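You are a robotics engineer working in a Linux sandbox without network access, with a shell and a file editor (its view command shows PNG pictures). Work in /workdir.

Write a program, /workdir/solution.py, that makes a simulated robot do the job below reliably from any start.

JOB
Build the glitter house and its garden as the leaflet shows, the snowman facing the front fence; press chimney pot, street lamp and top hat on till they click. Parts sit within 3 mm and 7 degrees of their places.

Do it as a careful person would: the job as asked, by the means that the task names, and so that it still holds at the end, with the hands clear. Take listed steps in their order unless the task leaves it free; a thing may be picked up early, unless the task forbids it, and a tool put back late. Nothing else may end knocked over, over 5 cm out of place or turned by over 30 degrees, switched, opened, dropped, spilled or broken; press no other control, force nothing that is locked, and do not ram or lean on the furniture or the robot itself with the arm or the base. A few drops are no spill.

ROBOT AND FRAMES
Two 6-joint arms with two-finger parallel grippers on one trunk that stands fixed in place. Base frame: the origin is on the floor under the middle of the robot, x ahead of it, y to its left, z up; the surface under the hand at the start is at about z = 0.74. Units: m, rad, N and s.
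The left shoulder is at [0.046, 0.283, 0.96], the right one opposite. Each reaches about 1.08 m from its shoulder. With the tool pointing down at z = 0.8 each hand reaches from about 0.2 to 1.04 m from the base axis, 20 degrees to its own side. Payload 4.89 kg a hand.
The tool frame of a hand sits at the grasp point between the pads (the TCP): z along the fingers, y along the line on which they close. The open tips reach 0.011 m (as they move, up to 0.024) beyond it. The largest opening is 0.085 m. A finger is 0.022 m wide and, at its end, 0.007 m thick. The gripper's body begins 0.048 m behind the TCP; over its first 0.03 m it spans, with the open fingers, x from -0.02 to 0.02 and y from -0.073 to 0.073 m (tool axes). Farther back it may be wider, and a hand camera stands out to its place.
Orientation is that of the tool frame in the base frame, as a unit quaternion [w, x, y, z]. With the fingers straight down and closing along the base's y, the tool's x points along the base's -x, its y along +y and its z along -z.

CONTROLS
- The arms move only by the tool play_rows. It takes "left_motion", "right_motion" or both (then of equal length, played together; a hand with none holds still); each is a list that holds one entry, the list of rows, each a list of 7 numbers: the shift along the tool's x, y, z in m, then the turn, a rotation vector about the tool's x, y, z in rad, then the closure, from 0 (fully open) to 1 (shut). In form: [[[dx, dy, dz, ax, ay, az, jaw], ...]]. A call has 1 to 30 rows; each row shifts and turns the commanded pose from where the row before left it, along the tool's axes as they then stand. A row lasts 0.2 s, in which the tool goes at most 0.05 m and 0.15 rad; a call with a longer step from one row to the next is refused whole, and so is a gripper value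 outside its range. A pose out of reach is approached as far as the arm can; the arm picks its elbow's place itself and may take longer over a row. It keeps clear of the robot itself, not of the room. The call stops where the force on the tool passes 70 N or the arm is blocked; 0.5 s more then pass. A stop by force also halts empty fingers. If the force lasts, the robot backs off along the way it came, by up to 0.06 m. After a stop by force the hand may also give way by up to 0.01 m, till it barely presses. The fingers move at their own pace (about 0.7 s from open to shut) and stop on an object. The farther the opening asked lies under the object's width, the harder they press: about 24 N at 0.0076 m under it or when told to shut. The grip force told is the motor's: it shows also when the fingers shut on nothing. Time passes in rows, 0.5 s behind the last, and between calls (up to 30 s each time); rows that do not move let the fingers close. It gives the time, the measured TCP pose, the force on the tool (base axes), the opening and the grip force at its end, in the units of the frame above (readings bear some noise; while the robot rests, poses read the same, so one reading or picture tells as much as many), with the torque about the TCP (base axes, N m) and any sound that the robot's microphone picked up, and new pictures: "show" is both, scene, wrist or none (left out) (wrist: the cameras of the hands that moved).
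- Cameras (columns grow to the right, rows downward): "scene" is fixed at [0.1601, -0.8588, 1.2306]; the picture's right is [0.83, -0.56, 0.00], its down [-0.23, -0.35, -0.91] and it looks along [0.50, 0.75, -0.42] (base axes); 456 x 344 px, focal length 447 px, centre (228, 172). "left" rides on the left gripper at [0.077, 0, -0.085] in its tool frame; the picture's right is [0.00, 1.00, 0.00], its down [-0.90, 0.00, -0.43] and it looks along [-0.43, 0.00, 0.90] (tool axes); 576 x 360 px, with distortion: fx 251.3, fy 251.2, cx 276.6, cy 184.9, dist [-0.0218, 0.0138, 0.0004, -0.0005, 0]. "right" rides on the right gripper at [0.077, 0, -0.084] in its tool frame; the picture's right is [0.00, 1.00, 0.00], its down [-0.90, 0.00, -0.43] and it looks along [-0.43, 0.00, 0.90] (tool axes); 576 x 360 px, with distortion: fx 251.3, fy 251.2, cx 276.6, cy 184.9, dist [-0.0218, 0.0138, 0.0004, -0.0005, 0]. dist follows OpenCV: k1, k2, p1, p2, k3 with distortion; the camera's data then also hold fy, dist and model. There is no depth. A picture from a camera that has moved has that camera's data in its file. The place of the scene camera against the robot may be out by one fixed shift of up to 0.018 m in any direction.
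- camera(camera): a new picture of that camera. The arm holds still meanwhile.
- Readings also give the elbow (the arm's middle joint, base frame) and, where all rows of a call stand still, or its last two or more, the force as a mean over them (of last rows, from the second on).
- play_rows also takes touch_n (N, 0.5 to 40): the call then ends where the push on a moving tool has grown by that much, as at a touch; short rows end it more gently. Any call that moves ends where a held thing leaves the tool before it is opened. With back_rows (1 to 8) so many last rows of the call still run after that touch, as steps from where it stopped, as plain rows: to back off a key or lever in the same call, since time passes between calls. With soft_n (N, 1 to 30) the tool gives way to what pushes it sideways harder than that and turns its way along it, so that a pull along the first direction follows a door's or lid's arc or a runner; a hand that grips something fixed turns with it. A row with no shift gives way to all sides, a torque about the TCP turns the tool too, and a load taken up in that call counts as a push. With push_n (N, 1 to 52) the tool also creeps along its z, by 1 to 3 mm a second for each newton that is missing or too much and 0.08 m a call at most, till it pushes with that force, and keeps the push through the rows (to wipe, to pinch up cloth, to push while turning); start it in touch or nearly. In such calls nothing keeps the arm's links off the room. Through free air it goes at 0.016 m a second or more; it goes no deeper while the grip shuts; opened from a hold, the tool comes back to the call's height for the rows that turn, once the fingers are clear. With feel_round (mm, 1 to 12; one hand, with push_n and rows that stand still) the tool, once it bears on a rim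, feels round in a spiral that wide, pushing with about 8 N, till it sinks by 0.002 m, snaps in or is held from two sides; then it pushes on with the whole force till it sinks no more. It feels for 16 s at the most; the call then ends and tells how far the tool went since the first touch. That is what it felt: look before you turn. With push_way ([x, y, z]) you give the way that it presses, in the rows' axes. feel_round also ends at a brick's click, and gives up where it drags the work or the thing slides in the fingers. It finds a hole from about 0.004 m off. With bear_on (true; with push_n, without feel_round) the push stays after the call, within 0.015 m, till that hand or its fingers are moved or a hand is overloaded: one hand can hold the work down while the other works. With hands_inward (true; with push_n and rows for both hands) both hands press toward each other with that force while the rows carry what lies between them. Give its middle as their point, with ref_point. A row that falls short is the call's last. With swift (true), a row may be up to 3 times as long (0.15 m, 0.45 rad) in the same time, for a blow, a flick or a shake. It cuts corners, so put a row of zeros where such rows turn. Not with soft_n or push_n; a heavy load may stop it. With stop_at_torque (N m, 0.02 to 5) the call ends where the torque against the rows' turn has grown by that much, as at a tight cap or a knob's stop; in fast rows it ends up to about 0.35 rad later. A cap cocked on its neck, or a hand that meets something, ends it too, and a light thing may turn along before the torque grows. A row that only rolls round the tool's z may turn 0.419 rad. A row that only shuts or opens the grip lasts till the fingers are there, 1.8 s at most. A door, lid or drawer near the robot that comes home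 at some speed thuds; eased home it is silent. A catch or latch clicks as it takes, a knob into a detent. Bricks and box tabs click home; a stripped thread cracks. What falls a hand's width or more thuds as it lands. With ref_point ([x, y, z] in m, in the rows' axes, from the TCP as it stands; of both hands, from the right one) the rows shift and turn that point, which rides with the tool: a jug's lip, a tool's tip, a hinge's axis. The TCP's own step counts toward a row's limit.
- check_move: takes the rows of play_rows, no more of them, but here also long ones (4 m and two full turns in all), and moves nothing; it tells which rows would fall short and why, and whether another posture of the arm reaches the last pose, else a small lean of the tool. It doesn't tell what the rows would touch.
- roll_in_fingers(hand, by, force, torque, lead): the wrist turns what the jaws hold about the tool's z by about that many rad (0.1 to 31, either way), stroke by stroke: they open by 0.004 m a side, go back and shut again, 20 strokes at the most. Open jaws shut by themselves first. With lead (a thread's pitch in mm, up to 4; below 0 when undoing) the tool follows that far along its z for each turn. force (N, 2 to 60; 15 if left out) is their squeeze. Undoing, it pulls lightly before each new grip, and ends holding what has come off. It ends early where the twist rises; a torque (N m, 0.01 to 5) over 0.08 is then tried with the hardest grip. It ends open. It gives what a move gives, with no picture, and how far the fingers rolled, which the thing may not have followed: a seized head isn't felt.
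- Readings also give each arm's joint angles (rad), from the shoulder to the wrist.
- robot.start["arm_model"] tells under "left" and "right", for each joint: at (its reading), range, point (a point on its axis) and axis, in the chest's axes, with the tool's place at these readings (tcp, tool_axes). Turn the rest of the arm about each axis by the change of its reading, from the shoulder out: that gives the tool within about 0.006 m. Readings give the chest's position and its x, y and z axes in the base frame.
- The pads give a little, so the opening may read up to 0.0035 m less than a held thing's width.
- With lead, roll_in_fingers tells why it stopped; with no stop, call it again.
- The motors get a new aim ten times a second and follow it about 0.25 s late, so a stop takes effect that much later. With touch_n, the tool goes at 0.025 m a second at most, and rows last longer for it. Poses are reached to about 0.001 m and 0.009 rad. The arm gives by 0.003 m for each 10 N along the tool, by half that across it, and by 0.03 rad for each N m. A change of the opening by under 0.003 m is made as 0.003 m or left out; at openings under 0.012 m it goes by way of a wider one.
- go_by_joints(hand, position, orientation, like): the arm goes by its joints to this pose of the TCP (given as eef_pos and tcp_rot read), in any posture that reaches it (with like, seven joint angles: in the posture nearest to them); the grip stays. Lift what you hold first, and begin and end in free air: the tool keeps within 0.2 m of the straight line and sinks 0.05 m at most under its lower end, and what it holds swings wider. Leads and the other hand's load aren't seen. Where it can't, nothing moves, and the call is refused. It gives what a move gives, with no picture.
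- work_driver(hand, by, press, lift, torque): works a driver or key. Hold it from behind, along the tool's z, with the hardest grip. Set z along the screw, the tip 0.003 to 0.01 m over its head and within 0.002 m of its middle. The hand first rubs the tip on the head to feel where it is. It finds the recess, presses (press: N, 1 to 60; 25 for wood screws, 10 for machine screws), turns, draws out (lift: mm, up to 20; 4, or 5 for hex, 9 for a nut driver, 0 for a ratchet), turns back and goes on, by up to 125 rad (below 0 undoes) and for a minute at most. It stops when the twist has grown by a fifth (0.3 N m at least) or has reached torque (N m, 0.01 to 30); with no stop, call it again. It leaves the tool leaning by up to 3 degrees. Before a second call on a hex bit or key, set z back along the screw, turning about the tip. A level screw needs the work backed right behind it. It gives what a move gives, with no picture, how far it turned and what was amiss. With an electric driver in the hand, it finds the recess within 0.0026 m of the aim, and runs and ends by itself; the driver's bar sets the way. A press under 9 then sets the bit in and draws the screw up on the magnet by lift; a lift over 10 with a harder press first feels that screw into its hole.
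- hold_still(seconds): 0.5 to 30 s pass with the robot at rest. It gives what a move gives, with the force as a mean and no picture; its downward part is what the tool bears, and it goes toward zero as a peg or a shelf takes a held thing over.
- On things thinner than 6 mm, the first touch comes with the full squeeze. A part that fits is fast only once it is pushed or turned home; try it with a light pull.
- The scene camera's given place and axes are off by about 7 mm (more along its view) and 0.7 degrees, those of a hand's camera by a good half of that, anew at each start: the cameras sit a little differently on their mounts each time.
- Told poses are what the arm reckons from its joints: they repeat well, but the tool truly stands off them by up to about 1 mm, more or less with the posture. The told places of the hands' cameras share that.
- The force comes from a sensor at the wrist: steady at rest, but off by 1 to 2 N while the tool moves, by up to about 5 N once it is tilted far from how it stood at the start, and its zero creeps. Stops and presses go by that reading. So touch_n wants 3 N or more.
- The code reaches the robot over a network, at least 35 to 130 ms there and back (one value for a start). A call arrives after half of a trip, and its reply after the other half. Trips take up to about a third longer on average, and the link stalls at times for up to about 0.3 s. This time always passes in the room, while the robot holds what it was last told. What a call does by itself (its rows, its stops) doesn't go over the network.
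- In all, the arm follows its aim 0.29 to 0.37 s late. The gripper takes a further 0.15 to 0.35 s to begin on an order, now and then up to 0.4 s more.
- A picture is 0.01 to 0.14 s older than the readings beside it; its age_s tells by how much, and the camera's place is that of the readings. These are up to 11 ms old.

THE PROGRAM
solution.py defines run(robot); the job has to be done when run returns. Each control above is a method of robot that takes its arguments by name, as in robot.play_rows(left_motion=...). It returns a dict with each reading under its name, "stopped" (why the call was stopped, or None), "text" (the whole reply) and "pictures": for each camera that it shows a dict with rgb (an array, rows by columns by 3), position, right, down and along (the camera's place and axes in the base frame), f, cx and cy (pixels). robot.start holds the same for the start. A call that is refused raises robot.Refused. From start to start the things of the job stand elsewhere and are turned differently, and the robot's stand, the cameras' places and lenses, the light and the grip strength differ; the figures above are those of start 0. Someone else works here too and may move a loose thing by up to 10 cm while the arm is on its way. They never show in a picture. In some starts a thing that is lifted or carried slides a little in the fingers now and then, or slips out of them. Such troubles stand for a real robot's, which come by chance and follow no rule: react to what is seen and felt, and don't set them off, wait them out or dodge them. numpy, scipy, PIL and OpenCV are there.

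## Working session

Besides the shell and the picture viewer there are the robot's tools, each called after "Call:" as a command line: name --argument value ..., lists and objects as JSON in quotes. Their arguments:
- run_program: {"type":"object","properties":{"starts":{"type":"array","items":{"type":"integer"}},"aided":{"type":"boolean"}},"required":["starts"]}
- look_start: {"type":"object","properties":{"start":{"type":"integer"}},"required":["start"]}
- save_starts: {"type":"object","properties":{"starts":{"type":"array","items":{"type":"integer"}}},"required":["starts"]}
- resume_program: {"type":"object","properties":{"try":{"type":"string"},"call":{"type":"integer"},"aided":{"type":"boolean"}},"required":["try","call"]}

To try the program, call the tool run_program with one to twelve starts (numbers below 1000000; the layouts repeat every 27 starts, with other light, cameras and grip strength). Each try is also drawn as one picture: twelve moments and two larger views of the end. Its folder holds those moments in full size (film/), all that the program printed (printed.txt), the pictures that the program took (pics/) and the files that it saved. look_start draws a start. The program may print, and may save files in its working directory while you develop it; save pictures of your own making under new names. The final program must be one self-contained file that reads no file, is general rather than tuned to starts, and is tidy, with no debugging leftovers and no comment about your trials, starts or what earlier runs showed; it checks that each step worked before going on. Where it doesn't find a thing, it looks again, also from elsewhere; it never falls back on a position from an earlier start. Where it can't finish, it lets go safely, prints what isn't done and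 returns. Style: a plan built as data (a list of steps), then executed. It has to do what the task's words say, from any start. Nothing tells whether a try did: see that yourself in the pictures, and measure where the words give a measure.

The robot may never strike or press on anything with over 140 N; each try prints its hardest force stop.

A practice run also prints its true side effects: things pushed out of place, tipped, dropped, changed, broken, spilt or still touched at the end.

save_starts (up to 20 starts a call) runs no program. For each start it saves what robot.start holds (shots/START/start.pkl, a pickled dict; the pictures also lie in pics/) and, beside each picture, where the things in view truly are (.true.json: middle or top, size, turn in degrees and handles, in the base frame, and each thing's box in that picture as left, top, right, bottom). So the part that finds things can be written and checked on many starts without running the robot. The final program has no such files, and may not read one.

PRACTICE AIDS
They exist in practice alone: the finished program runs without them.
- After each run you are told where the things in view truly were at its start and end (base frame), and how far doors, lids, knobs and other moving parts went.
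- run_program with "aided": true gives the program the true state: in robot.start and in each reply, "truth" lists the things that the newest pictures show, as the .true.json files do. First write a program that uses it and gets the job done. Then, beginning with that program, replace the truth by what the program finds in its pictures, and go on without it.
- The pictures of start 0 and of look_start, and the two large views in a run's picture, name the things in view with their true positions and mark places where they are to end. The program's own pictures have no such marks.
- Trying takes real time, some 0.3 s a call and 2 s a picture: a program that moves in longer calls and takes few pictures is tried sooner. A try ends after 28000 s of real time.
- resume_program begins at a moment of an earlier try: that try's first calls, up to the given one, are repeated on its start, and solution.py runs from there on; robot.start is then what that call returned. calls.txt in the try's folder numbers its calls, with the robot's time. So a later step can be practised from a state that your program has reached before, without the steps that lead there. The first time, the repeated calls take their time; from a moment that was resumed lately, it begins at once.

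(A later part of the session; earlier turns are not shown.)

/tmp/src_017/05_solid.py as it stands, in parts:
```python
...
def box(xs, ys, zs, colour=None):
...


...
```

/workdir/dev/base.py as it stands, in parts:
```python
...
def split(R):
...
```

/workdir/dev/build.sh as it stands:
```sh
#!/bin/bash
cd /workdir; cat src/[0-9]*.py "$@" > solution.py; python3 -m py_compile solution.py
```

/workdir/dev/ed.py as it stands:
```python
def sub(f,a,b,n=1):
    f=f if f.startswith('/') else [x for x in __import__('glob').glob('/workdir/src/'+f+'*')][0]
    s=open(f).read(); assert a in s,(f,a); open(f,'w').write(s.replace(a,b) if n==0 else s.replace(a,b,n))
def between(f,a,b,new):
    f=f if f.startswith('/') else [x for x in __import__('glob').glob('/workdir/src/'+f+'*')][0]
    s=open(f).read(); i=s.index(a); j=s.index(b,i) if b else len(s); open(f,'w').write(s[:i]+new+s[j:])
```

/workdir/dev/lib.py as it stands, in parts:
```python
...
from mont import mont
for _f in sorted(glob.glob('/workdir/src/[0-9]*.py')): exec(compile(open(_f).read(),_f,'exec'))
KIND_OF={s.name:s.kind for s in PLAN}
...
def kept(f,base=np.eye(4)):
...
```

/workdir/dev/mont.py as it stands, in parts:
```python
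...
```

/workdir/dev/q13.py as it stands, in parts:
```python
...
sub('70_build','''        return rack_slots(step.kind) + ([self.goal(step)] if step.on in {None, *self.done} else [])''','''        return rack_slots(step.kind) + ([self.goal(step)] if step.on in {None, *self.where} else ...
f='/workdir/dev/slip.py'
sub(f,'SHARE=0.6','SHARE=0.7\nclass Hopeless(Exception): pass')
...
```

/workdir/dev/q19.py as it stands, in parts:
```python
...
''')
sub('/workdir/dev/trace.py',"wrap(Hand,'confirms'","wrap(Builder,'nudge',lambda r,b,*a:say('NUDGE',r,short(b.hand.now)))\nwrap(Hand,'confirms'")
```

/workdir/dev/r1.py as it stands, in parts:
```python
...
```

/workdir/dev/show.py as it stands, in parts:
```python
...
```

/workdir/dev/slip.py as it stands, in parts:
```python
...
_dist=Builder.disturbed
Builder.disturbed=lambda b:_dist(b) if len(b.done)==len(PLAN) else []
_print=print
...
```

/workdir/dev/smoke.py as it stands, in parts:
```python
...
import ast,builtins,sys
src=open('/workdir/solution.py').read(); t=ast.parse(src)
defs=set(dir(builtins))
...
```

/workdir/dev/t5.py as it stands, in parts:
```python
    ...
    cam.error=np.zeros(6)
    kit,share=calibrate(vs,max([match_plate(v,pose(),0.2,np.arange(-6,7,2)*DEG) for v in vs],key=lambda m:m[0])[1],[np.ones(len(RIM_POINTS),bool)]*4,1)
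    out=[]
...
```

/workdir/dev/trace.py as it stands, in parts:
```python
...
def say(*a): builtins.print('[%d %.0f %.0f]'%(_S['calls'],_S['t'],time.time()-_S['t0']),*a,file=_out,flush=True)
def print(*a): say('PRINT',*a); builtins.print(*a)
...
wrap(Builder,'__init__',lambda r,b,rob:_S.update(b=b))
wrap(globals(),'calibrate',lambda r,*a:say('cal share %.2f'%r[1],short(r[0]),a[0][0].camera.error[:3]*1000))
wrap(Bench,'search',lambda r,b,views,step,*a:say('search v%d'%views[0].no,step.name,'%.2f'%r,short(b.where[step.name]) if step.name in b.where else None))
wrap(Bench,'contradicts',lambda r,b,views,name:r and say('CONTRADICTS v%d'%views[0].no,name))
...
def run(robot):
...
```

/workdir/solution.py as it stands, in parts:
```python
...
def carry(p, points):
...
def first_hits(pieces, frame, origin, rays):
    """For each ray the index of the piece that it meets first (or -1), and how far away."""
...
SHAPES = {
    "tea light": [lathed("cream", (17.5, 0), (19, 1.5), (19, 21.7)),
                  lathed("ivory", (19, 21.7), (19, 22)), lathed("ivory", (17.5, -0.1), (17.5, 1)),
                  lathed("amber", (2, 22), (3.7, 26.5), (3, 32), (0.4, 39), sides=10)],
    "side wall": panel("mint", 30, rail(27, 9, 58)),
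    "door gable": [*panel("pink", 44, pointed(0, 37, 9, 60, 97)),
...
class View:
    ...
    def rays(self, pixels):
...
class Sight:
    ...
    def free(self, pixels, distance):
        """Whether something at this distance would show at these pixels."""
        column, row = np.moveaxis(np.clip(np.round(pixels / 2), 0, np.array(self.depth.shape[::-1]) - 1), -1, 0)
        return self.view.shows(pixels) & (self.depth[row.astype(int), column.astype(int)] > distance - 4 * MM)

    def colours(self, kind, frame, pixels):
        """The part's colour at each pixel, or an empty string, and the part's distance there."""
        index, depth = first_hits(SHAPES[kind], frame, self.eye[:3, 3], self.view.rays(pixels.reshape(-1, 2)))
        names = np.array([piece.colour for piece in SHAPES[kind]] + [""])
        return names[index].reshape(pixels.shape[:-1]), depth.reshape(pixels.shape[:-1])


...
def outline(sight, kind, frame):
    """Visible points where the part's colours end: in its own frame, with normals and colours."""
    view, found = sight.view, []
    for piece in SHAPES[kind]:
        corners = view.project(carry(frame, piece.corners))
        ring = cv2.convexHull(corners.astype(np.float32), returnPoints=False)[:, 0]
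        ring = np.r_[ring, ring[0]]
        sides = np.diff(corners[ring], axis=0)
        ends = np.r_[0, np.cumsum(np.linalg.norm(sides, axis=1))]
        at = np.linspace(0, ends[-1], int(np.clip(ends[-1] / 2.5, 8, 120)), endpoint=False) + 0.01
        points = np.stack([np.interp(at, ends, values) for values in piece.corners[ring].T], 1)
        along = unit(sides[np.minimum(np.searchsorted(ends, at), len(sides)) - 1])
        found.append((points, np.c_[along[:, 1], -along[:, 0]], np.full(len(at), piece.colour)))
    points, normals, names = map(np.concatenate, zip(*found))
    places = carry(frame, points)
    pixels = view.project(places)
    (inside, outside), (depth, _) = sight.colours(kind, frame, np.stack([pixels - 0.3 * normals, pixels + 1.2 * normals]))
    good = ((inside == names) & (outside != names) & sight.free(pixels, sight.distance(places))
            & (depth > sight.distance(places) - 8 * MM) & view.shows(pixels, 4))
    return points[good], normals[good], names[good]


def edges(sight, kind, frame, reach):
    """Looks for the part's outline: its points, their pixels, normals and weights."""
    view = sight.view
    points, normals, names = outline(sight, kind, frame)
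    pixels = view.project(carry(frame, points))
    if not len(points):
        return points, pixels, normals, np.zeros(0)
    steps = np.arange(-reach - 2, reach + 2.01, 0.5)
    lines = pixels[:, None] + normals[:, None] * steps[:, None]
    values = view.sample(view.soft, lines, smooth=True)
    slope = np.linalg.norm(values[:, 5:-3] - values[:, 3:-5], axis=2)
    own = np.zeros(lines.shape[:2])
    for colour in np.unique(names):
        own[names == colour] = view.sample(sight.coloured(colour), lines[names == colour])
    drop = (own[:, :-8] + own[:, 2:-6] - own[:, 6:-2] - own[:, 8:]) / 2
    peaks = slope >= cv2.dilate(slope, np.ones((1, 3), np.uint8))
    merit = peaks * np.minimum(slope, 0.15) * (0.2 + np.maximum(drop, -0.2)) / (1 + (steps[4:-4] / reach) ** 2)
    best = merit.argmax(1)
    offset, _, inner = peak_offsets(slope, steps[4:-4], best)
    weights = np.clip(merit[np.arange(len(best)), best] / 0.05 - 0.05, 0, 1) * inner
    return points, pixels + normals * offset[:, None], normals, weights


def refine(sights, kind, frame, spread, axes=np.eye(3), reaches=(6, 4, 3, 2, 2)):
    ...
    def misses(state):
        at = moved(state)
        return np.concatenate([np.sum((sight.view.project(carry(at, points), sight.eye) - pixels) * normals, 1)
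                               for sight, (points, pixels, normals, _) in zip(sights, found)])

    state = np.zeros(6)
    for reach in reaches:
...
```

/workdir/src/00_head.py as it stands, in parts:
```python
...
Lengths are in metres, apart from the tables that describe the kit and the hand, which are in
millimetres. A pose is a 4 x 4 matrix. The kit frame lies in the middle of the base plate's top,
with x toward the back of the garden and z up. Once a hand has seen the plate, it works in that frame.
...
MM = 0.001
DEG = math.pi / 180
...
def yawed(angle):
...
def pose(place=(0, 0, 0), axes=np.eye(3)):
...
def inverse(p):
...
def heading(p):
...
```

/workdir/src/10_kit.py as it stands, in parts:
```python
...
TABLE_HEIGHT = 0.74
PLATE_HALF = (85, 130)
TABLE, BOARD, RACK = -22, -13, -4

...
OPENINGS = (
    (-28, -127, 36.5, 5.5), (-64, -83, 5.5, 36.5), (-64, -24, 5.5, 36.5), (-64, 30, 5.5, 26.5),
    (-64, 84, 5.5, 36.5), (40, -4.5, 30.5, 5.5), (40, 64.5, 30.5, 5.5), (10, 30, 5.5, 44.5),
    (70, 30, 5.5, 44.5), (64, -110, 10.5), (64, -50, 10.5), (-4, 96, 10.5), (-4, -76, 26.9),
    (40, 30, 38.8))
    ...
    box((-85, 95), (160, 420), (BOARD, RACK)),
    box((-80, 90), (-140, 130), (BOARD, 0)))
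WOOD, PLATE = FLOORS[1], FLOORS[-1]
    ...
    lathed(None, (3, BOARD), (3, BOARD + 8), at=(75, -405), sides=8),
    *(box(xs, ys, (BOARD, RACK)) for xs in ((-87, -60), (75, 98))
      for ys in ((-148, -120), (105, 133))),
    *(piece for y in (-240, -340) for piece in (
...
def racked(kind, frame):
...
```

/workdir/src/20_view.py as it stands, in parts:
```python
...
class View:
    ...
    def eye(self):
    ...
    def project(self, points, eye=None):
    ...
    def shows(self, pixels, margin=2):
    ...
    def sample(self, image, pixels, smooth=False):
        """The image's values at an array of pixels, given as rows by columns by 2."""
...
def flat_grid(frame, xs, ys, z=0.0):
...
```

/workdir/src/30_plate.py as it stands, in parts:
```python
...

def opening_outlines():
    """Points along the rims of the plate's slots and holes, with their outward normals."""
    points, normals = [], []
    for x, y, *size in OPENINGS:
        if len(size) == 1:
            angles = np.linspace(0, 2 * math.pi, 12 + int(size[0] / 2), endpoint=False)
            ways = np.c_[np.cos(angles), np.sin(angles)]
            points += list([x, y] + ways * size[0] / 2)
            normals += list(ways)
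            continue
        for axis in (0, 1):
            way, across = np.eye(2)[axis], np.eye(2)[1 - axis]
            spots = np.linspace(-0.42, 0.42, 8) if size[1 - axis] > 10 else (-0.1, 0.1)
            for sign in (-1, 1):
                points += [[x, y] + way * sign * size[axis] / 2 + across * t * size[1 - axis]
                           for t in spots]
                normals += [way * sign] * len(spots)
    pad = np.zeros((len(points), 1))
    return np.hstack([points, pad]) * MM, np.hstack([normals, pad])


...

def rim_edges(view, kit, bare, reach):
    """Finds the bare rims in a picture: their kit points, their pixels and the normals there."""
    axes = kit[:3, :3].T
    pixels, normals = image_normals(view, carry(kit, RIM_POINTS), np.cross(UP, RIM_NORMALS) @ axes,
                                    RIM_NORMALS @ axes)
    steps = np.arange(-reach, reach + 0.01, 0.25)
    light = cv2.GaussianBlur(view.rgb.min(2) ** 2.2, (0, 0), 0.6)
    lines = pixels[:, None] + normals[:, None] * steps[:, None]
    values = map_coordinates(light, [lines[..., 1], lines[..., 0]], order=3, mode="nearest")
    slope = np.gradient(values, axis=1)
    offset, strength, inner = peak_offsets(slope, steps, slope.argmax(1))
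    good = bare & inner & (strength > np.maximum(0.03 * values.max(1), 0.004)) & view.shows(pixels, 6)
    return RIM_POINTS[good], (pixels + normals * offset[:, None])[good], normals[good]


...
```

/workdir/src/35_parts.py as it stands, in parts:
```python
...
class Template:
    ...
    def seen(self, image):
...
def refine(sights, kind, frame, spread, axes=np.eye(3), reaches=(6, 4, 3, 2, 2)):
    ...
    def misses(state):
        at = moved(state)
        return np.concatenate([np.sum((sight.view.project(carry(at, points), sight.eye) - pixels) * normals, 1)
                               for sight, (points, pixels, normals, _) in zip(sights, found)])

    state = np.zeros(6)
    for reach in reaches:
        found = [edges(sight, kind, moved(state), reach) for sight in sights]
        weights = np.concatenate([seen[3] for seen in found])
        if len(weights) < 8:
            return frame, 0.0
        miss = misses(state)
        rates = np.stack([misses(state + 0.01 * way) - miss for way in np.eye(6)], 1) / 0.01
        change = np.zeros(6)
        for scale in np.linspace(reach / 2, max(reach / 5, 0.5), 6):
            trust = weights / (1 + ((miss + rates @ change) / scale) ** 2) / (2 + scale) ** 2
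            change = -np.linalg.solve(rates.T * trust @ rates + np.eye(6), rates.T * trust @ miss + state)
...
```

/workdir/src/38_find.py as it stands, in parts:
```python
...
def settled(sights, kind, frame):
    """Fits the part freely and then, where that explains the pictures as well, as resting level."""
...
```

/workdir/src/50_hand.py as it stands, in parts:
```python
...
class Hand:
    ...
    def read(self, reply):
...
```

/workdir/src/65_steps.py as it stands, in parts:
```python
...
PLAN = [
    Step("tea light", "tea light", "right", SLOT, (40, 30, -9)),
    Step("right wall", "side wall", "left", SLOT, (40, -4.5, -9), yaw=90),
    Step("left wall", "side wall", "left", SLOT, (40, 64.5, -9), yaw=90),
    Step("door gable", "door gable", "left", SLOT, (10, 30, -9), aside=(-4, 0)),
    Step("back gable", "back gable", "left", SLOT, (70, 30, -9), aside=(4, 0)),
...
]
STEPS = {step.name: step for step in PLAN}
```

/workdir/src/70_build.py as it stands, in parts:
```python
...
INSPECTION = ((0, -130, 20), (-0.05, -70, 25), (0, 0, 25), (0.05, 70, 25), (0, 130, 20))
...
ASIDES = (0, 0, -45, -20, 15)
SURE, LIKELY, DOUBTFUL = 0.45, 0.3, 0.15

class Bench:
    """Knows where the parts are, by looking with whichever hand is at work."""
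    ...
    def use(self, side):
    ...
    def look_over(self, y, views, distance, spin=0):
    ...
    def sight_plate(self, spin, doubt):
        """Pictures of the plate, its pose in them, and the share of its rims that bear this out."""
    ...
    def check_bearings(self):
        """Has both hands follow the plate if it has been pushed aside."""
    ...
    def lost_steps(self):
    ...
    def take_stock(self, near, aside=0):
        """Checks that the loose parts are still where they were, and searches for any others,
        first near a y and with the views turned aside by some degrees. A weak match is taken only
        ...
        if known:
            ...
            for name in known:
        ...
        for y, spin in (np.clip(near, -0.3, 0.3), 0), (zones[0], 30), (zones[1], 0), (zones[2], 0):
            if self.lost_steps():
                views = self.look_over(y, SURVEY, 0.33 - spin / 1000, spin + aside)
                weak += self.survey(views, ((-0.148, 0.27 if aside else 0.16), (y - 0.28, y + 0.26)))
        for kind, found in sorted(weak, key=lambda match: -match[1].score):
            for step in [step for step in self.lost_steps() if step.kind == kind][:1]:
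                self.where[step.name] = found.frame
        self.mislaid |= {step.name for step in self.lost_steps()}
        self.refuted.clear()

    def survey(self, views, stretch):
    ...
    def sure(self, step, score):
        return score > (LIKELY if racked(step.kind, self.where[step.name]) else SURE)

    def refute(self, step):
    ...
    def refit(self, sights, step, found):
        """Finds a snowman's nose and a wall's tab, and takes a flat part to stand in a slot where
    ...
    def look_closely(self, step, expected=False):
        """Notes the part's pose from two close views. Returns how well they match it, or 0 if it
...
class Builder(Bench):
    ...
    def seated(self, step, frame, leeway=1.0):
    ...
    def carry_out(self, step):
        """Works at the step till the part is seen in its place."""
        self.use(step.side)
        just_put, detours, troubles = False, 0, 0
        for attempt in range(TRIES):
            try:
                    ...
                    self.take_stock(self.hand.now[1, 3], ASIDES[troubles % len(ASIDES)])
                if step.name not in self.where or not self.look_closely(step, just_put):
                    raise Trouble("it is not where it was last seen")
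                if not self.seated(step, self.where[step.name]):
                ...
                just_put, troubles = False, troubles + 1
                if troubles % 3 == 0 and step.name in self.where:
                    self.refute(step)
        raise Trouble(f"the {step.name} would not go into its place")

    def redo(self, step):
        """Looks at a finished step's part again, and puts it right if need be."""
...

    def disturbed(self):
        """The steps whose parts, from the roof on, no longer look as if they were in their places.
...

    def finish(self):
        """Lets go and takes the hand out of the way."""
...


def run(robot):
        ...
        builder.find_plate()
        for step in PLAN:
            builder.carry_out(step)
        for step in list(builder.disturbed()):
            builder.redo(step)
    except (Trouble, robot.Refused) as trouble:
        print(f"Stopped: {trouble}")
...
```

```bash
cd /workdir/dev; cat > t6.py <<'E'
# close-look scores of true and false matches in the aided runs
import glob,re,collections,numpy as np
T=collections.defaultdict(list);F=collections.defaultdict(list)
for f in glob.glob('/workdir/runs/0[23][0-9]_*/log.txt'):
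    if f.split('/')[3][:3] not in ('028','029','031'): continue
    for m in re.finditer(r'close v(\d+) ([a-z ]+) (\d\.\d\d) \[([^\]]*)\] t(\d+) \S+ err \[([^\]]*)\]',open(f).read()):
        e=np.linalg.norm([float(x) for x in m[6].split()]); k=m[2].split()[-1]
        (T if e<8 else F)[k].append((float(m[3]),f.split('/')[3][:3]+f.split('start')[1][:4].strip('/l')+'/'+m[1]))
for k in T: print(k,len(T[k]),'true min',sorted(s for s,_ in T[k])[:4],'med',np.median([s for s,_ in T[k]]),'| false',sorted(F[k],reverse=True)[:4])
E
./py t6.py
```

```text
snowman 127 true min [0.46, 0.46, 0.46, 0.47] med 0.53 | false [(0.42, '02824/186'), (0.41, '02824/196'), (0.39, '02824/228'), (0.38, '02824/343')]
fence 478 true min [0.33, 0.34, 0.34, 0.36] med 0.56 | false [(0.58, '0311016/417'), (0.56, '0311016/535'), (0.54, '0311016/410'), (0.49, '02817/257')]
light 91 true min [0.31, 0.33, 0.35, 0.36] med 0.61 | false []
wall 217 true min [0.49, 0.5, 0.51, 0.52] med 0.62 | false [(0.59, '02823/69'), (0.58, '02823/72'), (0.54, '0297/lo/347'), (0.52, '0297/lo/374')]
gable 226 true min [0.46, 0.48, 0.5, 0.51] med 0.65 | false [(0.39, '0292/lo/116')]
roof 124 true min [0.55, 0.61, 0.61, 0.62] med 0.73 | false [(0.34, '0311020/95')]
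pot 92 true min [0.41, 0.52, 0.54, 0.54] med 0.62 | false []
tree 278 true min [0.41, 0.41, 0.61, 0.62] med 0.8 | false []
gate 98 true min [0.33, 0.35, 0.37, 0.56] med 0.695 | false [(0.47, '0297/lo/275'), (0.47, '0297/lo/261'), (0.47, '0287/lo/488'), (0.46, '0297/lo/271')]
lamp 7 true min [0.57, 0.57, 0.57, 0.58] med 0.58 | false []
```

```bash
cd /workdir/dev; grep -a -E "close v(410|417|535) " ../runs/031_start1016/log.txt; ./py show.py 031_start1016 "right fence" 45 62 | grep -v "search"; ./py vc.py 031 1016/410 1016/417 1016/535
```

```text
[1694 4527 7265] close v410 right fence 0.54 [ 242.6 -295.6    6.9] t129 y178 err [ 286.6 -249.7   -7.2] tilt 129.4/90.0 yaw 81.3
[1716 4579 7340] close v417 right fence 0.58 [ 243.  -300.2    6.9] t129 y178 err [ 286.9 -250.5   -7. ] tilt 128.7/90.0 yaw 80.7
[2193 5974 9517] close v535 side fence 0.56 [ 247.1 -301.8    0.6] t129 y178 err [ 286.3 -257.1  -13.3] tilt 128.9/90.0 yaw 82.4
1649 close v394 0.41 [260. -273.3 -16.8] t53 y178 err [273.9 -228.3 -7. ] tilt 52.9/90.0 yaw 80.5
1653 close v396 NONE
1667 close v402 NONE
1672 close v404 NONE
1677 close v406 NONE
1694 close v410 0.54 [242.6 -295.6 6.9] t129 y178 err [286.6 -249.7 -7.2] tilt 129.4/90.0 yaw 81.3
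1694 NUDGE False [185.5 -170.3 196.9] t142 y120
1694 PRINT there is no room to take it
1704 cal share 1.00 [0.1 0.8 -0.1] t0 y0 [-3.1 1.5 3.5]
1716 close v417 0.58 [243. -300.2 6.9] t129 y178 err [286.9 -250.5 -7. ] tilt 128.7/90.0 yaw 80.7
1716 NUDGE False [181. -163.4 202.9] t142 y120
1716 PRINT there is no room to take it
1718 close v418 NONE
1718 PRINT it is not where it was last seen
1735 close v425 0.95 [-33.3 -27.7 2.8] t90 y-173 err [-1.6 0. 1. ] tilt 90.0/90.0 yaw -89.8
1743 move 1.2 take 0.5 lean 0 open 68 leave 0.2 lean 0 open 72 to [-30. 185. 1.] t90 y27
1750 touch [0.4 -0.7 4. ] [-1. -0.1 2. ]
1751 down [0.1 0.1 0.9]
1753 PRINT the fingers closed to 49 mm
1765 close v429 0.66 [-33.9 -27.5 2.8] t90 y6 err [-1.4 0.2 0.9] tilt 90.0/90.0 yaw 89.3
1769 move 1.2 take 0.3 lean 1 open 68 leave 0.1 lean 0 open 72 to [-60. 250. 1.] t90 y180
1776 touch [0.5 0.5 3.2] [-0.7 -0.2 2. ]
1777 down [0.1 0.2 -1.2]
1779 PRINT the fingers closed to 50 mm
1793 cal share 1.00 [0. 0.9 -0. ] t0 y0 [-3.1 1.5 3.5]
1804 close v437 0.81 [-31.3 -27. 2.6] t90 y6 err [-0.8 0.8 0.7] tilt 90.0/90.0 yaw 89.4
1812 move 1.3 take 0.5 lean 0 open 64 leave 0.1 lean 0 open 72 to [-60. 202. 1.] t90 y-63
1820 touch [0.4 0.2 3.9] [-1. -0.5 2.3]
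1821 down [0.5 -0.2 0.1]
1823 PRINT the fingers closed to 49 mm
1846 close v448 NONE
1846 PRINT it is not where it was last seen
1857 close v453 0.84 [-28.8 -26.3 2.6] t90 y6 err [-1.2 0.4 0.7] tilt 90.0/90.0 yaw -89.6
1865 move 1.1 take 0.5 lean 0 open 64 leave 0.2 lean 0 open 72 to [-30. 185. 1.] t90 y27
1872 touch [0.5 0.2 4. ] [-0.2 -0.3 1.9] 
(110 lines)
1016/410 right fence 0.54 [ 243. -296.    7.]
1016/417 right fence 0.58 [ 243. -300.    7.]
1016/535 side fence 0.56 [ 247. -302.    1.]
```

View /workdir/v/a.png

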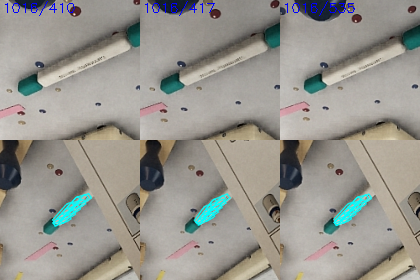

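```bash
cd /workdir/dev; cat > ed1.py <<'E'
from ed import *
sub('10','PLATE_HALF = (85, 130)\n','PLATE_SPAN = ((-77, 93), (-140, 120))\n')
sub('10','    box((-80, 90), (-140, 130), (BOARD, 0)))','    box(*PLATE_SPAN, (BOARD, 0)))')
sub('10','''for xs in ((-87, -60), (75, 98))
      for ys in ((-148, -120), (105, 133))),''','''for xs in ((-83, -55), (72, 100))
      for ys in ((-146, -117), (97, 126))),''')
between('30','def opening_outlines','def rim_edges','''def plate_rims():
    """Points along the plate's edges and round its slots and holes, with normals toward its top."""
    points, normals = [], []
    whole = (*np.mean(PLATE_SPAN, 1), *np.ptp(PLATE_SPAN, axis=1))
    for facing, (x, y, *size) in [(-1, whole), *((1, opening) for opening in OPENINGS)]:
        if len(size) == 1:
            angles = np.linspace(0, 2 * math.pi, 12 + int(size[0] / 2), endpoint=False)
            ways = np.c_[np.cos(angles), np.sin(angles)]
            points += list([x, y] + ways * size[0] / 2)
            normals += list(ways)
            continue
        for axis, sign in itertools.product((0, 1), (-1, 1)):
            way, across, length = sign * np.eye(2)[axis], np.eye(2)[1 - axis], size[1 - axis]
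            spots = np.linspace(-0.4, 0.4, 8 + int(length / 15)) if length > 10 else (-0.1, 0.1)
            points += [[x, y] + way * size[axis] / 2 + across * t * length for t in spots]
            normals += [way * facing] * len(spots)
    pad = np.zeros((len(points), 1))
    return np.hstack([points, pad]) * MM, np.hstack([normals, pad])


RIM_POINTS, RIM_NORMALS = plate_rims()


def plate_pattern(cell):
    """The plate as seen from above, 1 for its top and 0 for its openings, and where that begins."""
    x, y = np.meshgrid(*(np.arange(low + 4, high - 3, cell / MM) for low, high in PLATE_SPAN),
                       indexing="ij")
    pattern = np.ones(x.shape, np.float32)
    for cx, cy, *size in OPENINGS:
        if len(size) == 1:
            pattern[np.hypot(x - cx, y - cy) < size[0] / 2] = 0
        else:
            pattern[(abs(x - cx) < size[0] / 2) & (abs(y - cy) < size[1] / 2)] = 0
    return cv2.GaussianBlur(pattern, (0, 0), 3 * MM / cell), np.array([x[0, 0], y[0, 0]]) * MM


def match_plate(view, around, reach, yaws):
    """The best match of the plate's pattern near a pose: its score and the kit frame."""
    cell = 2 * MM
    pattern, corner = plate_pattern(cell)
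    steps = np.arange(-reach, reach, cell)
    best = (-1.0, around)
    for yaw in yaws:
        frame = around @ pose(axes=yawed(yaw))
        pixels = view.project(flat_grid(frame, steps, steps))
        flat = view.sample(view.rgb.min(2), pixels) * view.shows(pixels)
        flat = cv2.GaussianBlur(flat, (0, 0), 2.5 * MM / cell)
        flat[::2, ::2] += 0.03  # keeps blank areas from matching
        score = cv2.matchTemplate(flat, pattern, cv2.TM_CCOEFF_NORMED)
        spot = np.unravel_index(score.argmax(), score.shape)
        if score[spot] > best[0]:
            best = (float(score[spot]), frame @ pose([*(steps[list(spot)] - corner), 0]))
    return best


''')
sub('35','weights = np.concatenate([seen[3] for seen in found])','weights = np.array([weight for seen in found for weight in seen[3]])')
sub('00','The kit frame lies in the middle of the base plate','The kit frame lies near the middle of the base plate')
sub('/workdir/dev/trace.py',"say('search v%d'%views[0].no","views and say('search v%d'%views[0].no")
E
./py ed1.py; cat > t7.py <<'E'
# old and new plate code on the saved first views and calibration views
import glob,sys,numpy as np,pickle,cv2,json
from multiprocessing import Pool
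def load(d):
    g={}
    for f in sorted(glob.glob(d+'/[0-9]*.py')): exec(compile(open(f).read(),f,'exec'),g)
    return g
O,N=load('/workdir/bak/src_031'),load('/workdir/src')
def view(g,run,n,cam):
    d=pickle.load(open(f'{run}/v%03d.pkl'%n,'rb')); v=g['View'](d,cam,np.eye(4),d['tool'],d['gap']); v.other=d['other']; return v
def job(run):
    out=run[-13:]
    for g in (O,N):
        cam=g['Camera'](); pose,DEG=g['pose'],g['DEG']
        s,k=g['match_plate'](view(g,run,1,cam),pose([0.58,0,0.762]),0.36,np.arange(-30,31,3)*DEG)
        vs=[view(g,run,2+i,cam) for i in range(4)]
        m=[g['match_plate'](v,pose(),0.2,np.arange(-6,7,2)*DEG) for v in vs]
        kit,share=g['calibrate'](vs,max([(0.5,pose()),*m],key=lambda m:m[0])[1],[np.ones(len(g['RIM_POINTS']),bool)]*4,1)
        out+=' | %.2f %s m %s sh %.2f %s y%.2f e %s'%(s,np.round(k[:2,3]*1000),np.round([a for a,_ in m],2),share,np.round(kit[:3,3]*1000,1),g['heading'](kit)/DEG,np.round(cam.error[:3]*1000,1))
    return out.replace('[ ','[').replace('  ',' ')
np.set_printoptions(suppress=True,linewidth=250)
with Pool(4) as p:
    for o in p.map(job,sorted(glob.glob('/workdir/runs/03[01]_*'))[::2]): print(o)
E
./py t7.py
```

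```text
s/030_start27 | 0.83 [661. -90.] m [0.52 0.86 0.86 0.36] sh 1.00 [0.7 -0.6 0.7] y-0.15 e [-0.5 -1.4 -2.1] | 0.97 [661. -88.] m [0.64 0.96 0.94 0.33] sh 1.00 [0.7 -0.6 0.6] y-0.15 e [-0.6 -1.4 -2. ]
s/030_start29 | 0.90 [663. 112.] m [0.53 0.9 0.9 0.36] sh 1.00 [-2.5 -2.7 -0.5] y-0.06 e [-0.4 -3.4 0.6] | 0.96 [663. 114.] m [0.66 0.96 0.94 0.33] sh 1.00 [-2.5 -2.7 -0.5] y-0.03 e [-0.3 -3.3 0.6]
s/030_start31 | 0.90 [665. -42.] m [0.48 0.9 0.88 0.38] sh 1.00 [-3.4 1.2 -0.2] y-0.17 e [-1.3 -0.2 3.9] | 0.96 [665. -42.] m [0.59 0.93 0.91 0.34] sh 1.00 [-3.4 1.2 -0.2] y-0.14 e [-1.1 -0.2 3.9]
s/030_start33 | 0.84 [569. -38.] m [0.52 0.82 0.88 0.38] sh 1.00 [-8.4 -1.9 0.4] y0.02 e [0.7 -3.6 -4.9] | 0.95 [567. -38.] m [0.64 0.93 0.95 0.35] sh 1.00 [-8.4 -1.9 0.3] y0.08 e [0.8 -3.6 -4.8]
s/030_start35 | 0.91 [503. -38.] m [0.48 0.87 0.9 0.33] sh 1.00 [7.9 -2.8 0. ] y-0.16 e [-3.1 1.7 9.9] | 0.95 [503. -38.] m [0.58 0.85 0.92 0.3 ] sh 1.00 [7.9 -2.7 -0. ] y-0.07 e [-3.1 1.7 10. ]
s/030_start37 | 0.85 [559. 56.] m [0.45 0.87 0.82 0.37] sh 1.00 [2.7 4.6 -0.6] y-0.21 e [1.2 0.1 -1.5] | 0.95 [559. 58.] m [0.57 0.94 0.92 0.34] sh 1.00 [2.7 4.7 -0.6] y-0.17 e [1.2 0.3 -1.4]
031_start1012 | 0.85 [557.  4.] m [0.53 0.89 0.82 0.32] sh 1.00 [3.4 7.4 0.7] y0.03 e [5.8 1. -0.9] | 0.96 [555.  4.] m [0.52 0.93 0.92 0.38] sh 1.00 [3.4 7.4 0.7] y0.03 e [5.8 1.1 -0.8]
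031_start1014 | 0.84 [563. 104.] m [0.5 0.83 0.84 0.31] sh 1.00 [-3.2 5.8 0.7] y-0.06 e [1.4 1.2 -4.4] | 0.96 [563. 106.] m [0.51 0.93 0.95 0.38] sh 1.00 [-3.2 5.8 0.7] y-0.03 e [1.3 1.2 -4.3]
031_start1016 | 0.90 [611. -40.] m [0.52 0.9 0.89 0.38] sh 1.00 [-0.9 0.2 1.2] y0.03 e [-3.1 1.5 3.5] | 0.95 [611. -40.] m [0.5 0.93 0.93 0.46] sh 1.00 [-0.9 0.3 1.1] y0.09 e [-3.1 1.4 3.5]
031_start1018 | 0.91 [671. 114.] m [0.51 0.9 0.89 0.45] sh 1.00 [-8. -4.6 1. ] y-0.12 e [-3.5 -5.6 -0.4] | 0.96 [671. 114.] m [0.49 0.95 0.9 0.57] sh 1.00 [-8. -4.6 0.9] y-0.04 e [-3.5 -5.7 -0.4]
031_start1020 | 0.90 [555.  8.] m [0.5 0.89 0.9 0.34] sh 1.00 [4.5 1.8 0.9] y-0.23 e [-0.6 -0.  6.8] | 0.95 [555.  8.] m [0.47 0.89 0.92 0.41] sh 1.00 [4.5 1.9 0.8] y-0.16 e [-0.6 -0.1 6.9]
031_start1022 | 0.77 [655. -94.] m [0.47 0.76 0.71 0.29] sh 1.00 [4.8 4. 0.6] y0.03 e [1.4 1.7 -7. ] | 0.92 [653. -92.] m [0.48 0.83 0.81 0.35] sh 1.00 [4.8 4. 0.6] y0.08 e [1.5 1.8 -7. ]
```

```bash
cd /workdir/dev; cat > t8.py <<'E'
# late-stage bearings on saved views, with made-up shifts
from lib import *
import re
from multiprocessing import Pool
def views_before(run,call,n):
    vs=[]
    for f in sorted(glob.glob(f'/workdir/runs/{run}/v*.pkl')):
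        c=pickle.load(open(f,'rb'))['other']['call']
        if c<=call: vs.append(f)
        else: break
    return vs[-n:]
def job(a):
    run,call,n=a; fs=views_before(run,call,n); out='%s %d'%(run,call); rng=np.random.default_rng(call)
    for size in (0,5,10):
        ang=rng.uniform(0,6.3); k=pose([size*MM*math.cos(ang),size*MM*math.sin(ang),0],yawed(size*0.2*DEG))
        views=[kept(f,k) for f in fs]
        for v in views: v.camera=views[0].camera
        b=Bench.__new__(Bench); b.where=views[0].other['where']; b.look_over=lambda *a:views
        _,kit,share=b.sight_plate(0,0)
        e=inverse(k)@kit
        out+=' | %.2f %s y%.1f'%(share,np.round(e[:3,3]*1000,1),heading(e)/DEG)
    return out
jobs=[('031_start1015',842,4),('031_start1015',948,4),('031_start1017',992,4),('031_start1017',1118,4),('031_start1017',1359,4),('031_start1016',2277,4),('031_start1019',968,4)]
for s in range(28,39): jobs.append(('030_start%d'%s,99999,5))
with Pool(4) as p:
    for o in p.map(job,jobs): print(o.replace('[ ','[').replace('  ',' '))
E
./py t8.py
```

```text
031_start1015 842 | 1.00 [4.1 -1.8 0. ] y0.1 | 0.99 [4.1 -1.8 0. ] y0.1 | 0.97 [4.1 -1.8 0. ] y0.1
031_start1015 948 | 1.00 [4.1 -1.9 0. ] y0.2 | 1.00 [4.1 -1.9 0. ] y0.2 | 0.97 [4.1 -1.9 0. ] y0.2
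031_start1017 992 | 0.99 [0.9 -4.6 -0.2] y-1.5 | 1.00 [0.9 -4.6 -0.2] y-1.5 | 0.99 [0.9 -4.6 -0.2] y-1.5
031_start1017 1118 | 0.96 [0.6 -4.7 -0. ] y-1.5 | 0.95 [0.6 -4.7 -0. ] y-1.5 | 0.94 [0.6 -4.7 -0. ] y-1.5
031_start1017 1359 | 0.95 [-8.4 -1.7 -0.1] y-0.9 | 0.52 [7.8 -2.  0. ] y-0.8 | 0.96 [-8.4 -1.7 -0.1] y-0.9
031_start1016 2277 | 0.96 [-0.6 0.8 -0.1] y0.0 | 0.95 [-0.6 0.8 -0.1] y0.0 | 0.96 [-0.6 0.8 -0.1] y0.0
031_start1019 968 | 1.00 [-5.7 1.  0. ] y0.9 | 1.00 [-5.7 1.  0. ] y0.9 | 0.26 [10.  1.2 -0.1] y0.9
030_start28 99999 | 1.00 [0.2 -0.1 0.1] y-0.1 | 1.00 [0.2 -0.1 0.1] y-0.1 | 1.00 [0.2 -0.1 0.1] y-0.1
030_start29 99999 | 0.25 [4.6 -4.7 7.3] y-1.6 | 0.25 [4.6 -4.7 7.3] y-1.7 | 0.63 [3.7 -2.2 3.5] y0.4
030_start30 99999 | 1.00 [0.4 -0.1 0. ] y-0.2 | 1.00 [0.4 -0.1 0. ] y-0.2 | 1.00 [0.4 -0.1 -0.1] y-0.2
030_start31 99999 | 1.00 [0.6 0.1 0.2] y-0.1 | 1.00 [0.7 0.1 0.2] y-0.1 | 1.00 [0.7 0.1 0.2] y-0.1
030_start32 99999 | 1.00 [0.1 -0.7 -0.5] y-0.2 | 1.00 [0.1 -0.7 -0.5] y-0.2 | 1.00 [0.1 -0.7 -0.5] y-0.2
030_start33 99999 | 1.00 [-0.3 -0.6 0.1] y0.1 | 1.00 [-0.3 -0.6 0.1] y0.1 | 1.00 [-0.3 -0.6 0.1] y0.1
030_start34 99999 | 0.99 [0.6 0.7 -0.2] y-0.1 | 0.99 [0.6 0.7 -0.2] y-0.1 | 0.98 [0.6 0.7 -0.2] y-0.1
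030_start35 99999 | 1.00 [0.5 -0.3 -0.1] y-0.0 | 1.00 [0.5 -0.4 -0.1] y-0.0 | 0.99 [0.5 -0.4 -0.1] y-0.0
030_start36 99999 | 1.00 [-0.5 0.4 0.1] y0.0 | 1.00 [-0.5 0.4 0. ] y0.0 | 1.00 [-0.5 0.4 0.1] y0.0
030_start37 99999 | 0.99 [0.1 0.5 -0. ] y-0.1 | 0.99 [0.1 0.5 -0.1] y-0.1 | 0.99 [0.1 0.5 -0.1] y-0.1
030_start38 99999 | 0.60 [-2.6 3.7 1.8] y0.3 | 0.59 [-2.6 3.7 1.8] y0.3 | 0.60 [-2.6 3.9 1.7] y0.3
```

```bash
cd /workdir/dev; cat > ed2.py <<'E'
from ed import *
sub('70','SURE, LIKELY, DOUBTFUL = 0.45, 0.3, 0.15','CERTAIN, SURE, LIKELY, DOUBTFUL = 0.6, 0.45, 0.3, 0.15')
sub('70','''        for kind, found in sorted(weak, key=lambda match: -match[1].score):''','''        if self.lost_steps():
            self.refuted.clear()
        for kind, found in sorted(weak, key=lambda match: -match[1].score):''')
sub('70','''        self.mislaid |= {step.name for step in self.lost_steps()}
        self.refuted.clear()
''','''        self.mislaid |= {step.name for step in self.lost_steps()}
''')
sub('70','''        return score > (LIKELY if racked(step.kind, self.where[step.name]) else SURE)
''','''        """Whether a match is good enough to end the search; among the things behind the board none is."""
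        frame = self.where[step.name]
        return score > (LIKELY if racked(step.kind, frame) else SURE) and frame[0, 3] < WOOD.high[0]
''')
sub('70','''        just_put, detours, troubles = False, 0, 0
''','''        just_put, detours, troubles, score = False, 0, 0, 0
''')
sub('70','''                if step.name not in self.where or not self.look_closely(step, just_put):
''','''                if not (score := step.name in self.where and self.look_closely(step, just_put)):
''')
sub('70','''                if troubles % 3 == 0 and step.name in self.where:
''','''                if troubles % 3 == 0 and score < CERTAIN and step.name in self.where:
''')
between('70','    def disturbed(self):','    def finish(self):','''    def disturbed(self, stage):
        """The steps of a stage whose parts no longer look as if they were in their places.
        The tea light, walled in, can neither be seen nor get out."""
        self.use("right")
        self.check_bearings()
        views = self.look_over(0, INSPECTION, 0.27)
        for step in (step for step in stage if step.kind != "tea light"):
            sights, frame = self.sights(views, step.name), self.where[step.name]
            found = self.refit(sights, step, settled(sights, step.kind, frame))
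            if found.score < DOUBTFUL or not self.seated(step, found.frame, leeway=1.8):
                yield step

''')
sub('70','''        for step in PLAN:
            builder.carry_out(step)
        for step in list(builder.disturbed()):
            builder.redo(step)
''','''        for stage in STAGES:
            for step in stage:
                builder.carry_out(step)
            for step in list(builder.disturbed(stage)):
                builder.redo(step)
''')
sub('65','STEPS = {step.name: step for step in PLAN}\n','''STEPS = {step.name: step for step in PLAN}

# The work is inspected after each stage: before the roof hides the walls, and at the end.
STAGES = PLAN[:5], PLAN[5:]
''')
sub('/workdir/dev/slip.py','Builder.disturbed=lambda b:_dist(b) if len(b.done)==len(PLAN) else []','Builder.disturbed=lambda b,stage:_dist(b,stage) if all(s.name in b.done for s in stage) else []')
E
./py ed2.py; grep -n "class Body" -A14 ../src/05_solid.py; cd ..; dev/build.sh; cd dev; ./py smoke.py; awk 'length>110{print FILENAME": "FNR": "length}' ../src/*.py; cat ../src/05_solid.py ../src/15_gripper.py
```

```text
65:class Body:
66-    """Pieces at a pose."""
67-
68-    def __init__(self, pieces, frame):
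69-        self.pieces, self.frame = pieces, frame
70-        corners = carry(frame, np.vstack([piece.corners for piece in pieces]))
71-        self.low, self.high = corners.min(0), corners.max(0)
72-
73-
74-def clearance(points, bodies, limit):
75-    """The least distance from the points to any of the bodies, up to a limit."""
76-    least, low, high = limit, points.min(0), points.max(0)
77-    for body in bodies:
78-        if np.all(low < body.high + least) and np.all(high > body.low - least):
79-            near = points[points[:, 2] < body.high[2] + least]
undefined set()
unused ['run']
../src/35_parts.py: 129: 112
../src/35_parts.py: 222: 122
../src/35_parts.py: 244: 111
../src/35_parts.py: 265: 111

# ---------------------------------------------------------------------------- solids

class Piece:
    """A convex solid of one colour, made from corners given in millimetres."""

    def __init__(self, corners, colour=None):
        corners = np.asarray(corners, float) * MM
        hull = ConvexHull(corners)
        self.corners, self.colour = corners[hull.vertices], colour
        self.planes = hull.equations[np.unique(hull.equations.round(6), axis=0, return_index=True)[1]]
        self.faces = corners[hull.simplices]

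    def distance(self, points):
        """About how far the points lie outside; negative inside."""
        return (points @ self.planes[:, :3].T + self.planes[:, 3]).max(1)

    def hit(self, origin, rays):
        """How many ray lengths away each ray enters the piece; infinite for a miss."""
        height = self.planes[:, :3] @ origin + self.planes[:, 3]
        slope = rays @ self.planes[:, :3].T
        slope[slope == 0] = 1e-12
        at = -height / slope
        enter = np.where(slope < 0, at, 0).max(1)
        leave = np.where(slope > 0, at, np.inf).min(1)
        return np.where(enter < leave, enter, np.inf)

    def skin(self, spacing):
        """Points all over the surface."""
        points = [self.corners]
        for a, b, c in self.faces:
            count = math.ceil(2 * max(map(np.linalg.norm, (b - a, c - a, c - b))) / spacing)
            i, j = np.triu_indices(count + 1)
            points.append(a + np.outer(i / count, b - a) + np.outer(1 - j / count, c - a))
        points = np.vstack(points[1:])
        thinned = np.unique(np.round(points / spacing), axis=0, return_index=True)[1]
        return np.vstack([self.corners, points[thinned]])


def box(xs, ys, zs, colour=None):
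    return Piece([(x, y, z) for x in xs for y in ys for z in zs], colour)


def slab(xs, outline, colour=None):
    """An outline in y and z, drawn out along x."""
    return Piece([(x, y, z) for x in xs for y, z in outline], colour)


def lathed(colour, *profile, at=(0, 0), sides=20):
    """A round piece from its (radius, height) pairs."""
    angles = np.linspace(0, 2 * math.pi, sides, endpoint=False)
    return Piece([(at[0] + r * math.cos(a), at[1] + r * math.sin(a), z)
                  for r, z in profile for a in angles], colour)


def first_hits(pieces, frame, origin, rays):
    """For each ray the index of the piece that it meets first (or -1), and how far away."""
    local = inverse(frame)
    origin, rays = carry(local, origin), rays @ local[:3, :3].T
    depths = np.array([piece.hit(origin, rays) for piece in pieces])
    nearest = depths.min(0)
    return np.where(np.isfinite(nearest), depths.argmin(0), -1), nearest


class Body:
    """Pieces at a pose."""

    def __init__(self, pieces, frame):
        self.pieces, self.frame = pieces, frame
        corners = carry(frame, np.vstack([piece.corners for piece in pieces]))
        self.low, self.high = corners.min(0), corners.max(0)


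def clearance(points, bodies, limit):
    """The least distance from the points to any of the bodies, up to a limit."""
    least, low, high = limit, points.min(0), points.max(0)
    for body in bodies:
        if np.all(low < body.high + least) and np.all(high > body.low - least):
            near = points[points[:, 2] < body.high[2] + least]
            near = near[np.all((near > body.low - least) & (near < body.high + least), 1)]
            if len(near):
                local = carry(inverse(body.frame), near)
                least = min(least, *(piece.distance(local).min() for piece in body.pieces))
        if least <= 0:
            break
    return least


# ---------------------------------------------------------------------------- the gripper (mm)

FULL_GAP = 85.3 * MM
PAD_HALF = 11 * MM

# Palm, camera, the box opposite it, body and wrist, each with the spacing of its test points.
HOUSING = (
    (box((-20, 20), (-30, 30), (-96, -48)), 8),
    (Piece([(x, y, z) for y in (-17, 17)
            for x, z in ((91, -79), (102, -100), (75, -114), (36, -128), (36, -114), (64, -91))]), 6),
    (box((-57, -30), (-20, 20), (-122, -79)), 6),
    (lathed(None, (34, -88), (43, -98), (43, -160), sides=12), 10),
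    (lathed(None, (55, -160), (65, -300), sides=10), 18))


def tip_reach(gap):
    """How far the fingertips stand beyond the tool's origin at this opening."""
    lean = math.asin(gap / MM / 114.3 - 0.103)
    return (57.15 * math.cos(lean) - 32.8) * MM


@functools.lru_cache(None)
def fingers(opening):
    """Pads, their backs and the links in the tool frame, for an opening in whole millimetres."""
    half, tip = opening / 2, tip_reach(opening * MM) / MM
    pad, elbow = (half, half + 7), (10, 64 + 0.17 * opening)
    layers = (
        ((9, pad, tip), (11, pad, tip - 2), (11, pad, tip - 38)),
        ((8, (half + 7, half + 11), tip - 6), (8, (half + 7, half + 14), tip - 12),
         (8, (half + 7, half + 16), tip - 38)),
        ((14, (half + 2, half + 16), tip - 37), (20, (half + 2, half + 27), tip - 45),
         (20, elbow, -66), (20, elbow, -100)))
    return [Piece([(s * x, side * y, z) for x, ys, z in part for y in ys for s in (-1, 1)])
            for part in layers for side in (-1, 1)]


@functools.lru_cache(None)
def hand_skin(opening):
    """Test points all over the hand and wrist, in the tool frame."""
    spaced = [*zip(fingers(opening), (4, 4, 4, 4, 7, 7)), *HOUSING]
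    points = np.vstack([piece.skin(spacing * MM) for piece, spacing in spaced])
    return points[np.all([piece.distance(points) > -MM for piece, _ in spaced], 0)]


def whole_mm(length):
    return round(length / MM)
```

```bash
cd /workdir/dev; cat > ed3.py <<'E'
from ed import *
import glob
sub('35','''        column, row = np.moveaxis(np.clip(np.round(pixels / 2), 0, np.array(self.depth.shape[::-1]) - 1), -1, 0)
        return self.view.shows(pixels) & (self.depth[row.astype(int), column.astype(int)] > distance - 4 * MM)
''','''        cells = np.clip(np.round(pixels / 2), 0, np.array(self.depth.shape[::-1]) - 1).astype(int)
        return self.view.shows(pixels) & (self.depth[cells[..., 1], cells[..., 0]] > distance - 4 * MM)
''')
sub('35','''        index, depth = first_hits(SHAPES[kind], frame, self.eye[:3, 3], self.view.rays(pixels.reshape(-1, 2)))
''','''        rays = self.view.rays(pixels.reshape(-1, 2))
        index, depth = first_hits(SHAPES[kind], frame, self.eye[:3, 3], rays)
''')
sub('35','''    (inside, outside), (depth, _) = sight.colours(kind, frame, np.stack([pixels - 0.3 * normals, pixels + 1.2 * normals]))
''','''    astride = np.stack([pixels - 0.3 * normals, pixels + 1.2 * normals])
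    (inside, outside), (depth, _) = sight.colours(kind, frame, astride)
''')
sub('35','''    merit = peaks * np.minimum(slope, 0.15) * (0.2 + np.maximum(drop, -0.2)) / (1 + (steps[4:-4] / reach) ** 2)
''','''    nearness = 1 / (1 + (steps[4:-4] / reach) ** 2)
    merit = peaks * nearness * np.minimum(slope, 0.15) * (0.2 + np.maximum(drop, -0.2))
''')
sub('35','''        return np.concatenate([np.sum((sight.view.project(carry(at, points), sight.eye) - pixels) * normals, 1)
                               for sight, (points, pixels, normals, _) in zip(sights, found)])
''','''        return np.concatenate([
            np.sum((sight.view.project(carry(at, points), sight.eye) - pixels) * normals, 1)
            for sight, (points, pixels, normals, _) in zip(sights, found)])
''')
for i,f in enumerate(sorted(glob.glob('/workdir/src/[0-9]*.py'))):
    s=open(f).read().strip('\n'); open(f,'w').write(('\n\n' if i else '')+s+'\n')
E
./py ed3.py; cd ..; dev/build.sh; cd dev; ./py smoke.py; awk 'length>108{print FILENAME": "FNR": "length}' ../src/*.py; python3 -m pycodestyle --max-line-length=110 ../solution.py 2>&1 | head; python3 -m pyflakes ../solution.py 2>&1 | head -3; python3 - <<'E'
import re
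s=open('/workdir/solution.py').read()
print('3+ blank',len(re.findall(r'\n\n\n\n',s)),'trailing',len(re.findall(r' +\n',s)), 'lines',s.count('\n'))
for m in re.finditer(r'(?<!\n\n)\n(def |class |@functools)',s):
    pre=s[max(0,m.start()-70):m.start()]
    if 'lru_cache' not in pre[-30:] and '-----' not in pre: print(repr(pre[-50:]))
E
./py r1.py 2>&1 | tail -3; cat smoke.py | head -30
```

```text
undefined set()
unused ['run']
../src/35_parts.py: 173: 109
../src/70_build.py: 260: 109
python3.13: No module named pycodestyle
python3.13: No module named pyflakes
3+ blank 0 trailing 0 lines 2246
029_start20 311 snowman y0.38 0.22 [100.7 268.2   0. ] t90 y-76 10s
029_start7 255 gate y0.16 0.72 [-64.5 193.5  -4.7] t24 y-176 3s
029_start7 279 gate y0.32 0.71 [-64.7 194.   -5. ] t24 y-177 8s
# names used but never defined
import ast,builtins,sys
src=open('/workdir/solution.py').read(); t=ast.parse(src)
defs=set(dir(builtins))
for n in ast.walk(t):
    if isinstance(n,(ast.FunctionDef,ast.ClassDef)): defs.add(n.name)
    elif isinstance(n,ast.arg): defs.add(n.arg)
    elif isinstance(n,ast.Name) and isinstance(n.ctx,ast.Store): defs.add(n.id)
    elif isinstance(n,ast.alias): defs.add((n.asname or n.name).split('.')[0])
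    elif isinstance(n,ast.ExceptHandler) and n.name: defs.add(n.name)
used=[n.id for n in ast.walk(t) if isinstance(n,ast.Name) and isinstance(n.ctx,ast.Load)]
attrs=[n.attr for n in ast.walk(t) if isinstance(n,ast.Attribute)]
print('undefined',set(used)-defs)
top=[n.name for n in ast.walk(t) if isinstance(n,(ast.FunctionDef,ast.ClassDef))]+[x.id for n in t.body if isinstance(n,ast.Assign) for y in n.targets for x in ast.walk(y) if isinstance(x,ast.Name)]
print('unused',[n for n in top if n not in used and n not in attrs and not n.startswith('__')])
```

```bash
cd /workdir; dev/build.sh dev/trace.py; cp -r src bak/src_032
df -h /workdir | tail -1; du -sh runs
```

```text
/dev/vda        252G   18G   64G  22% /
17G	runs
```

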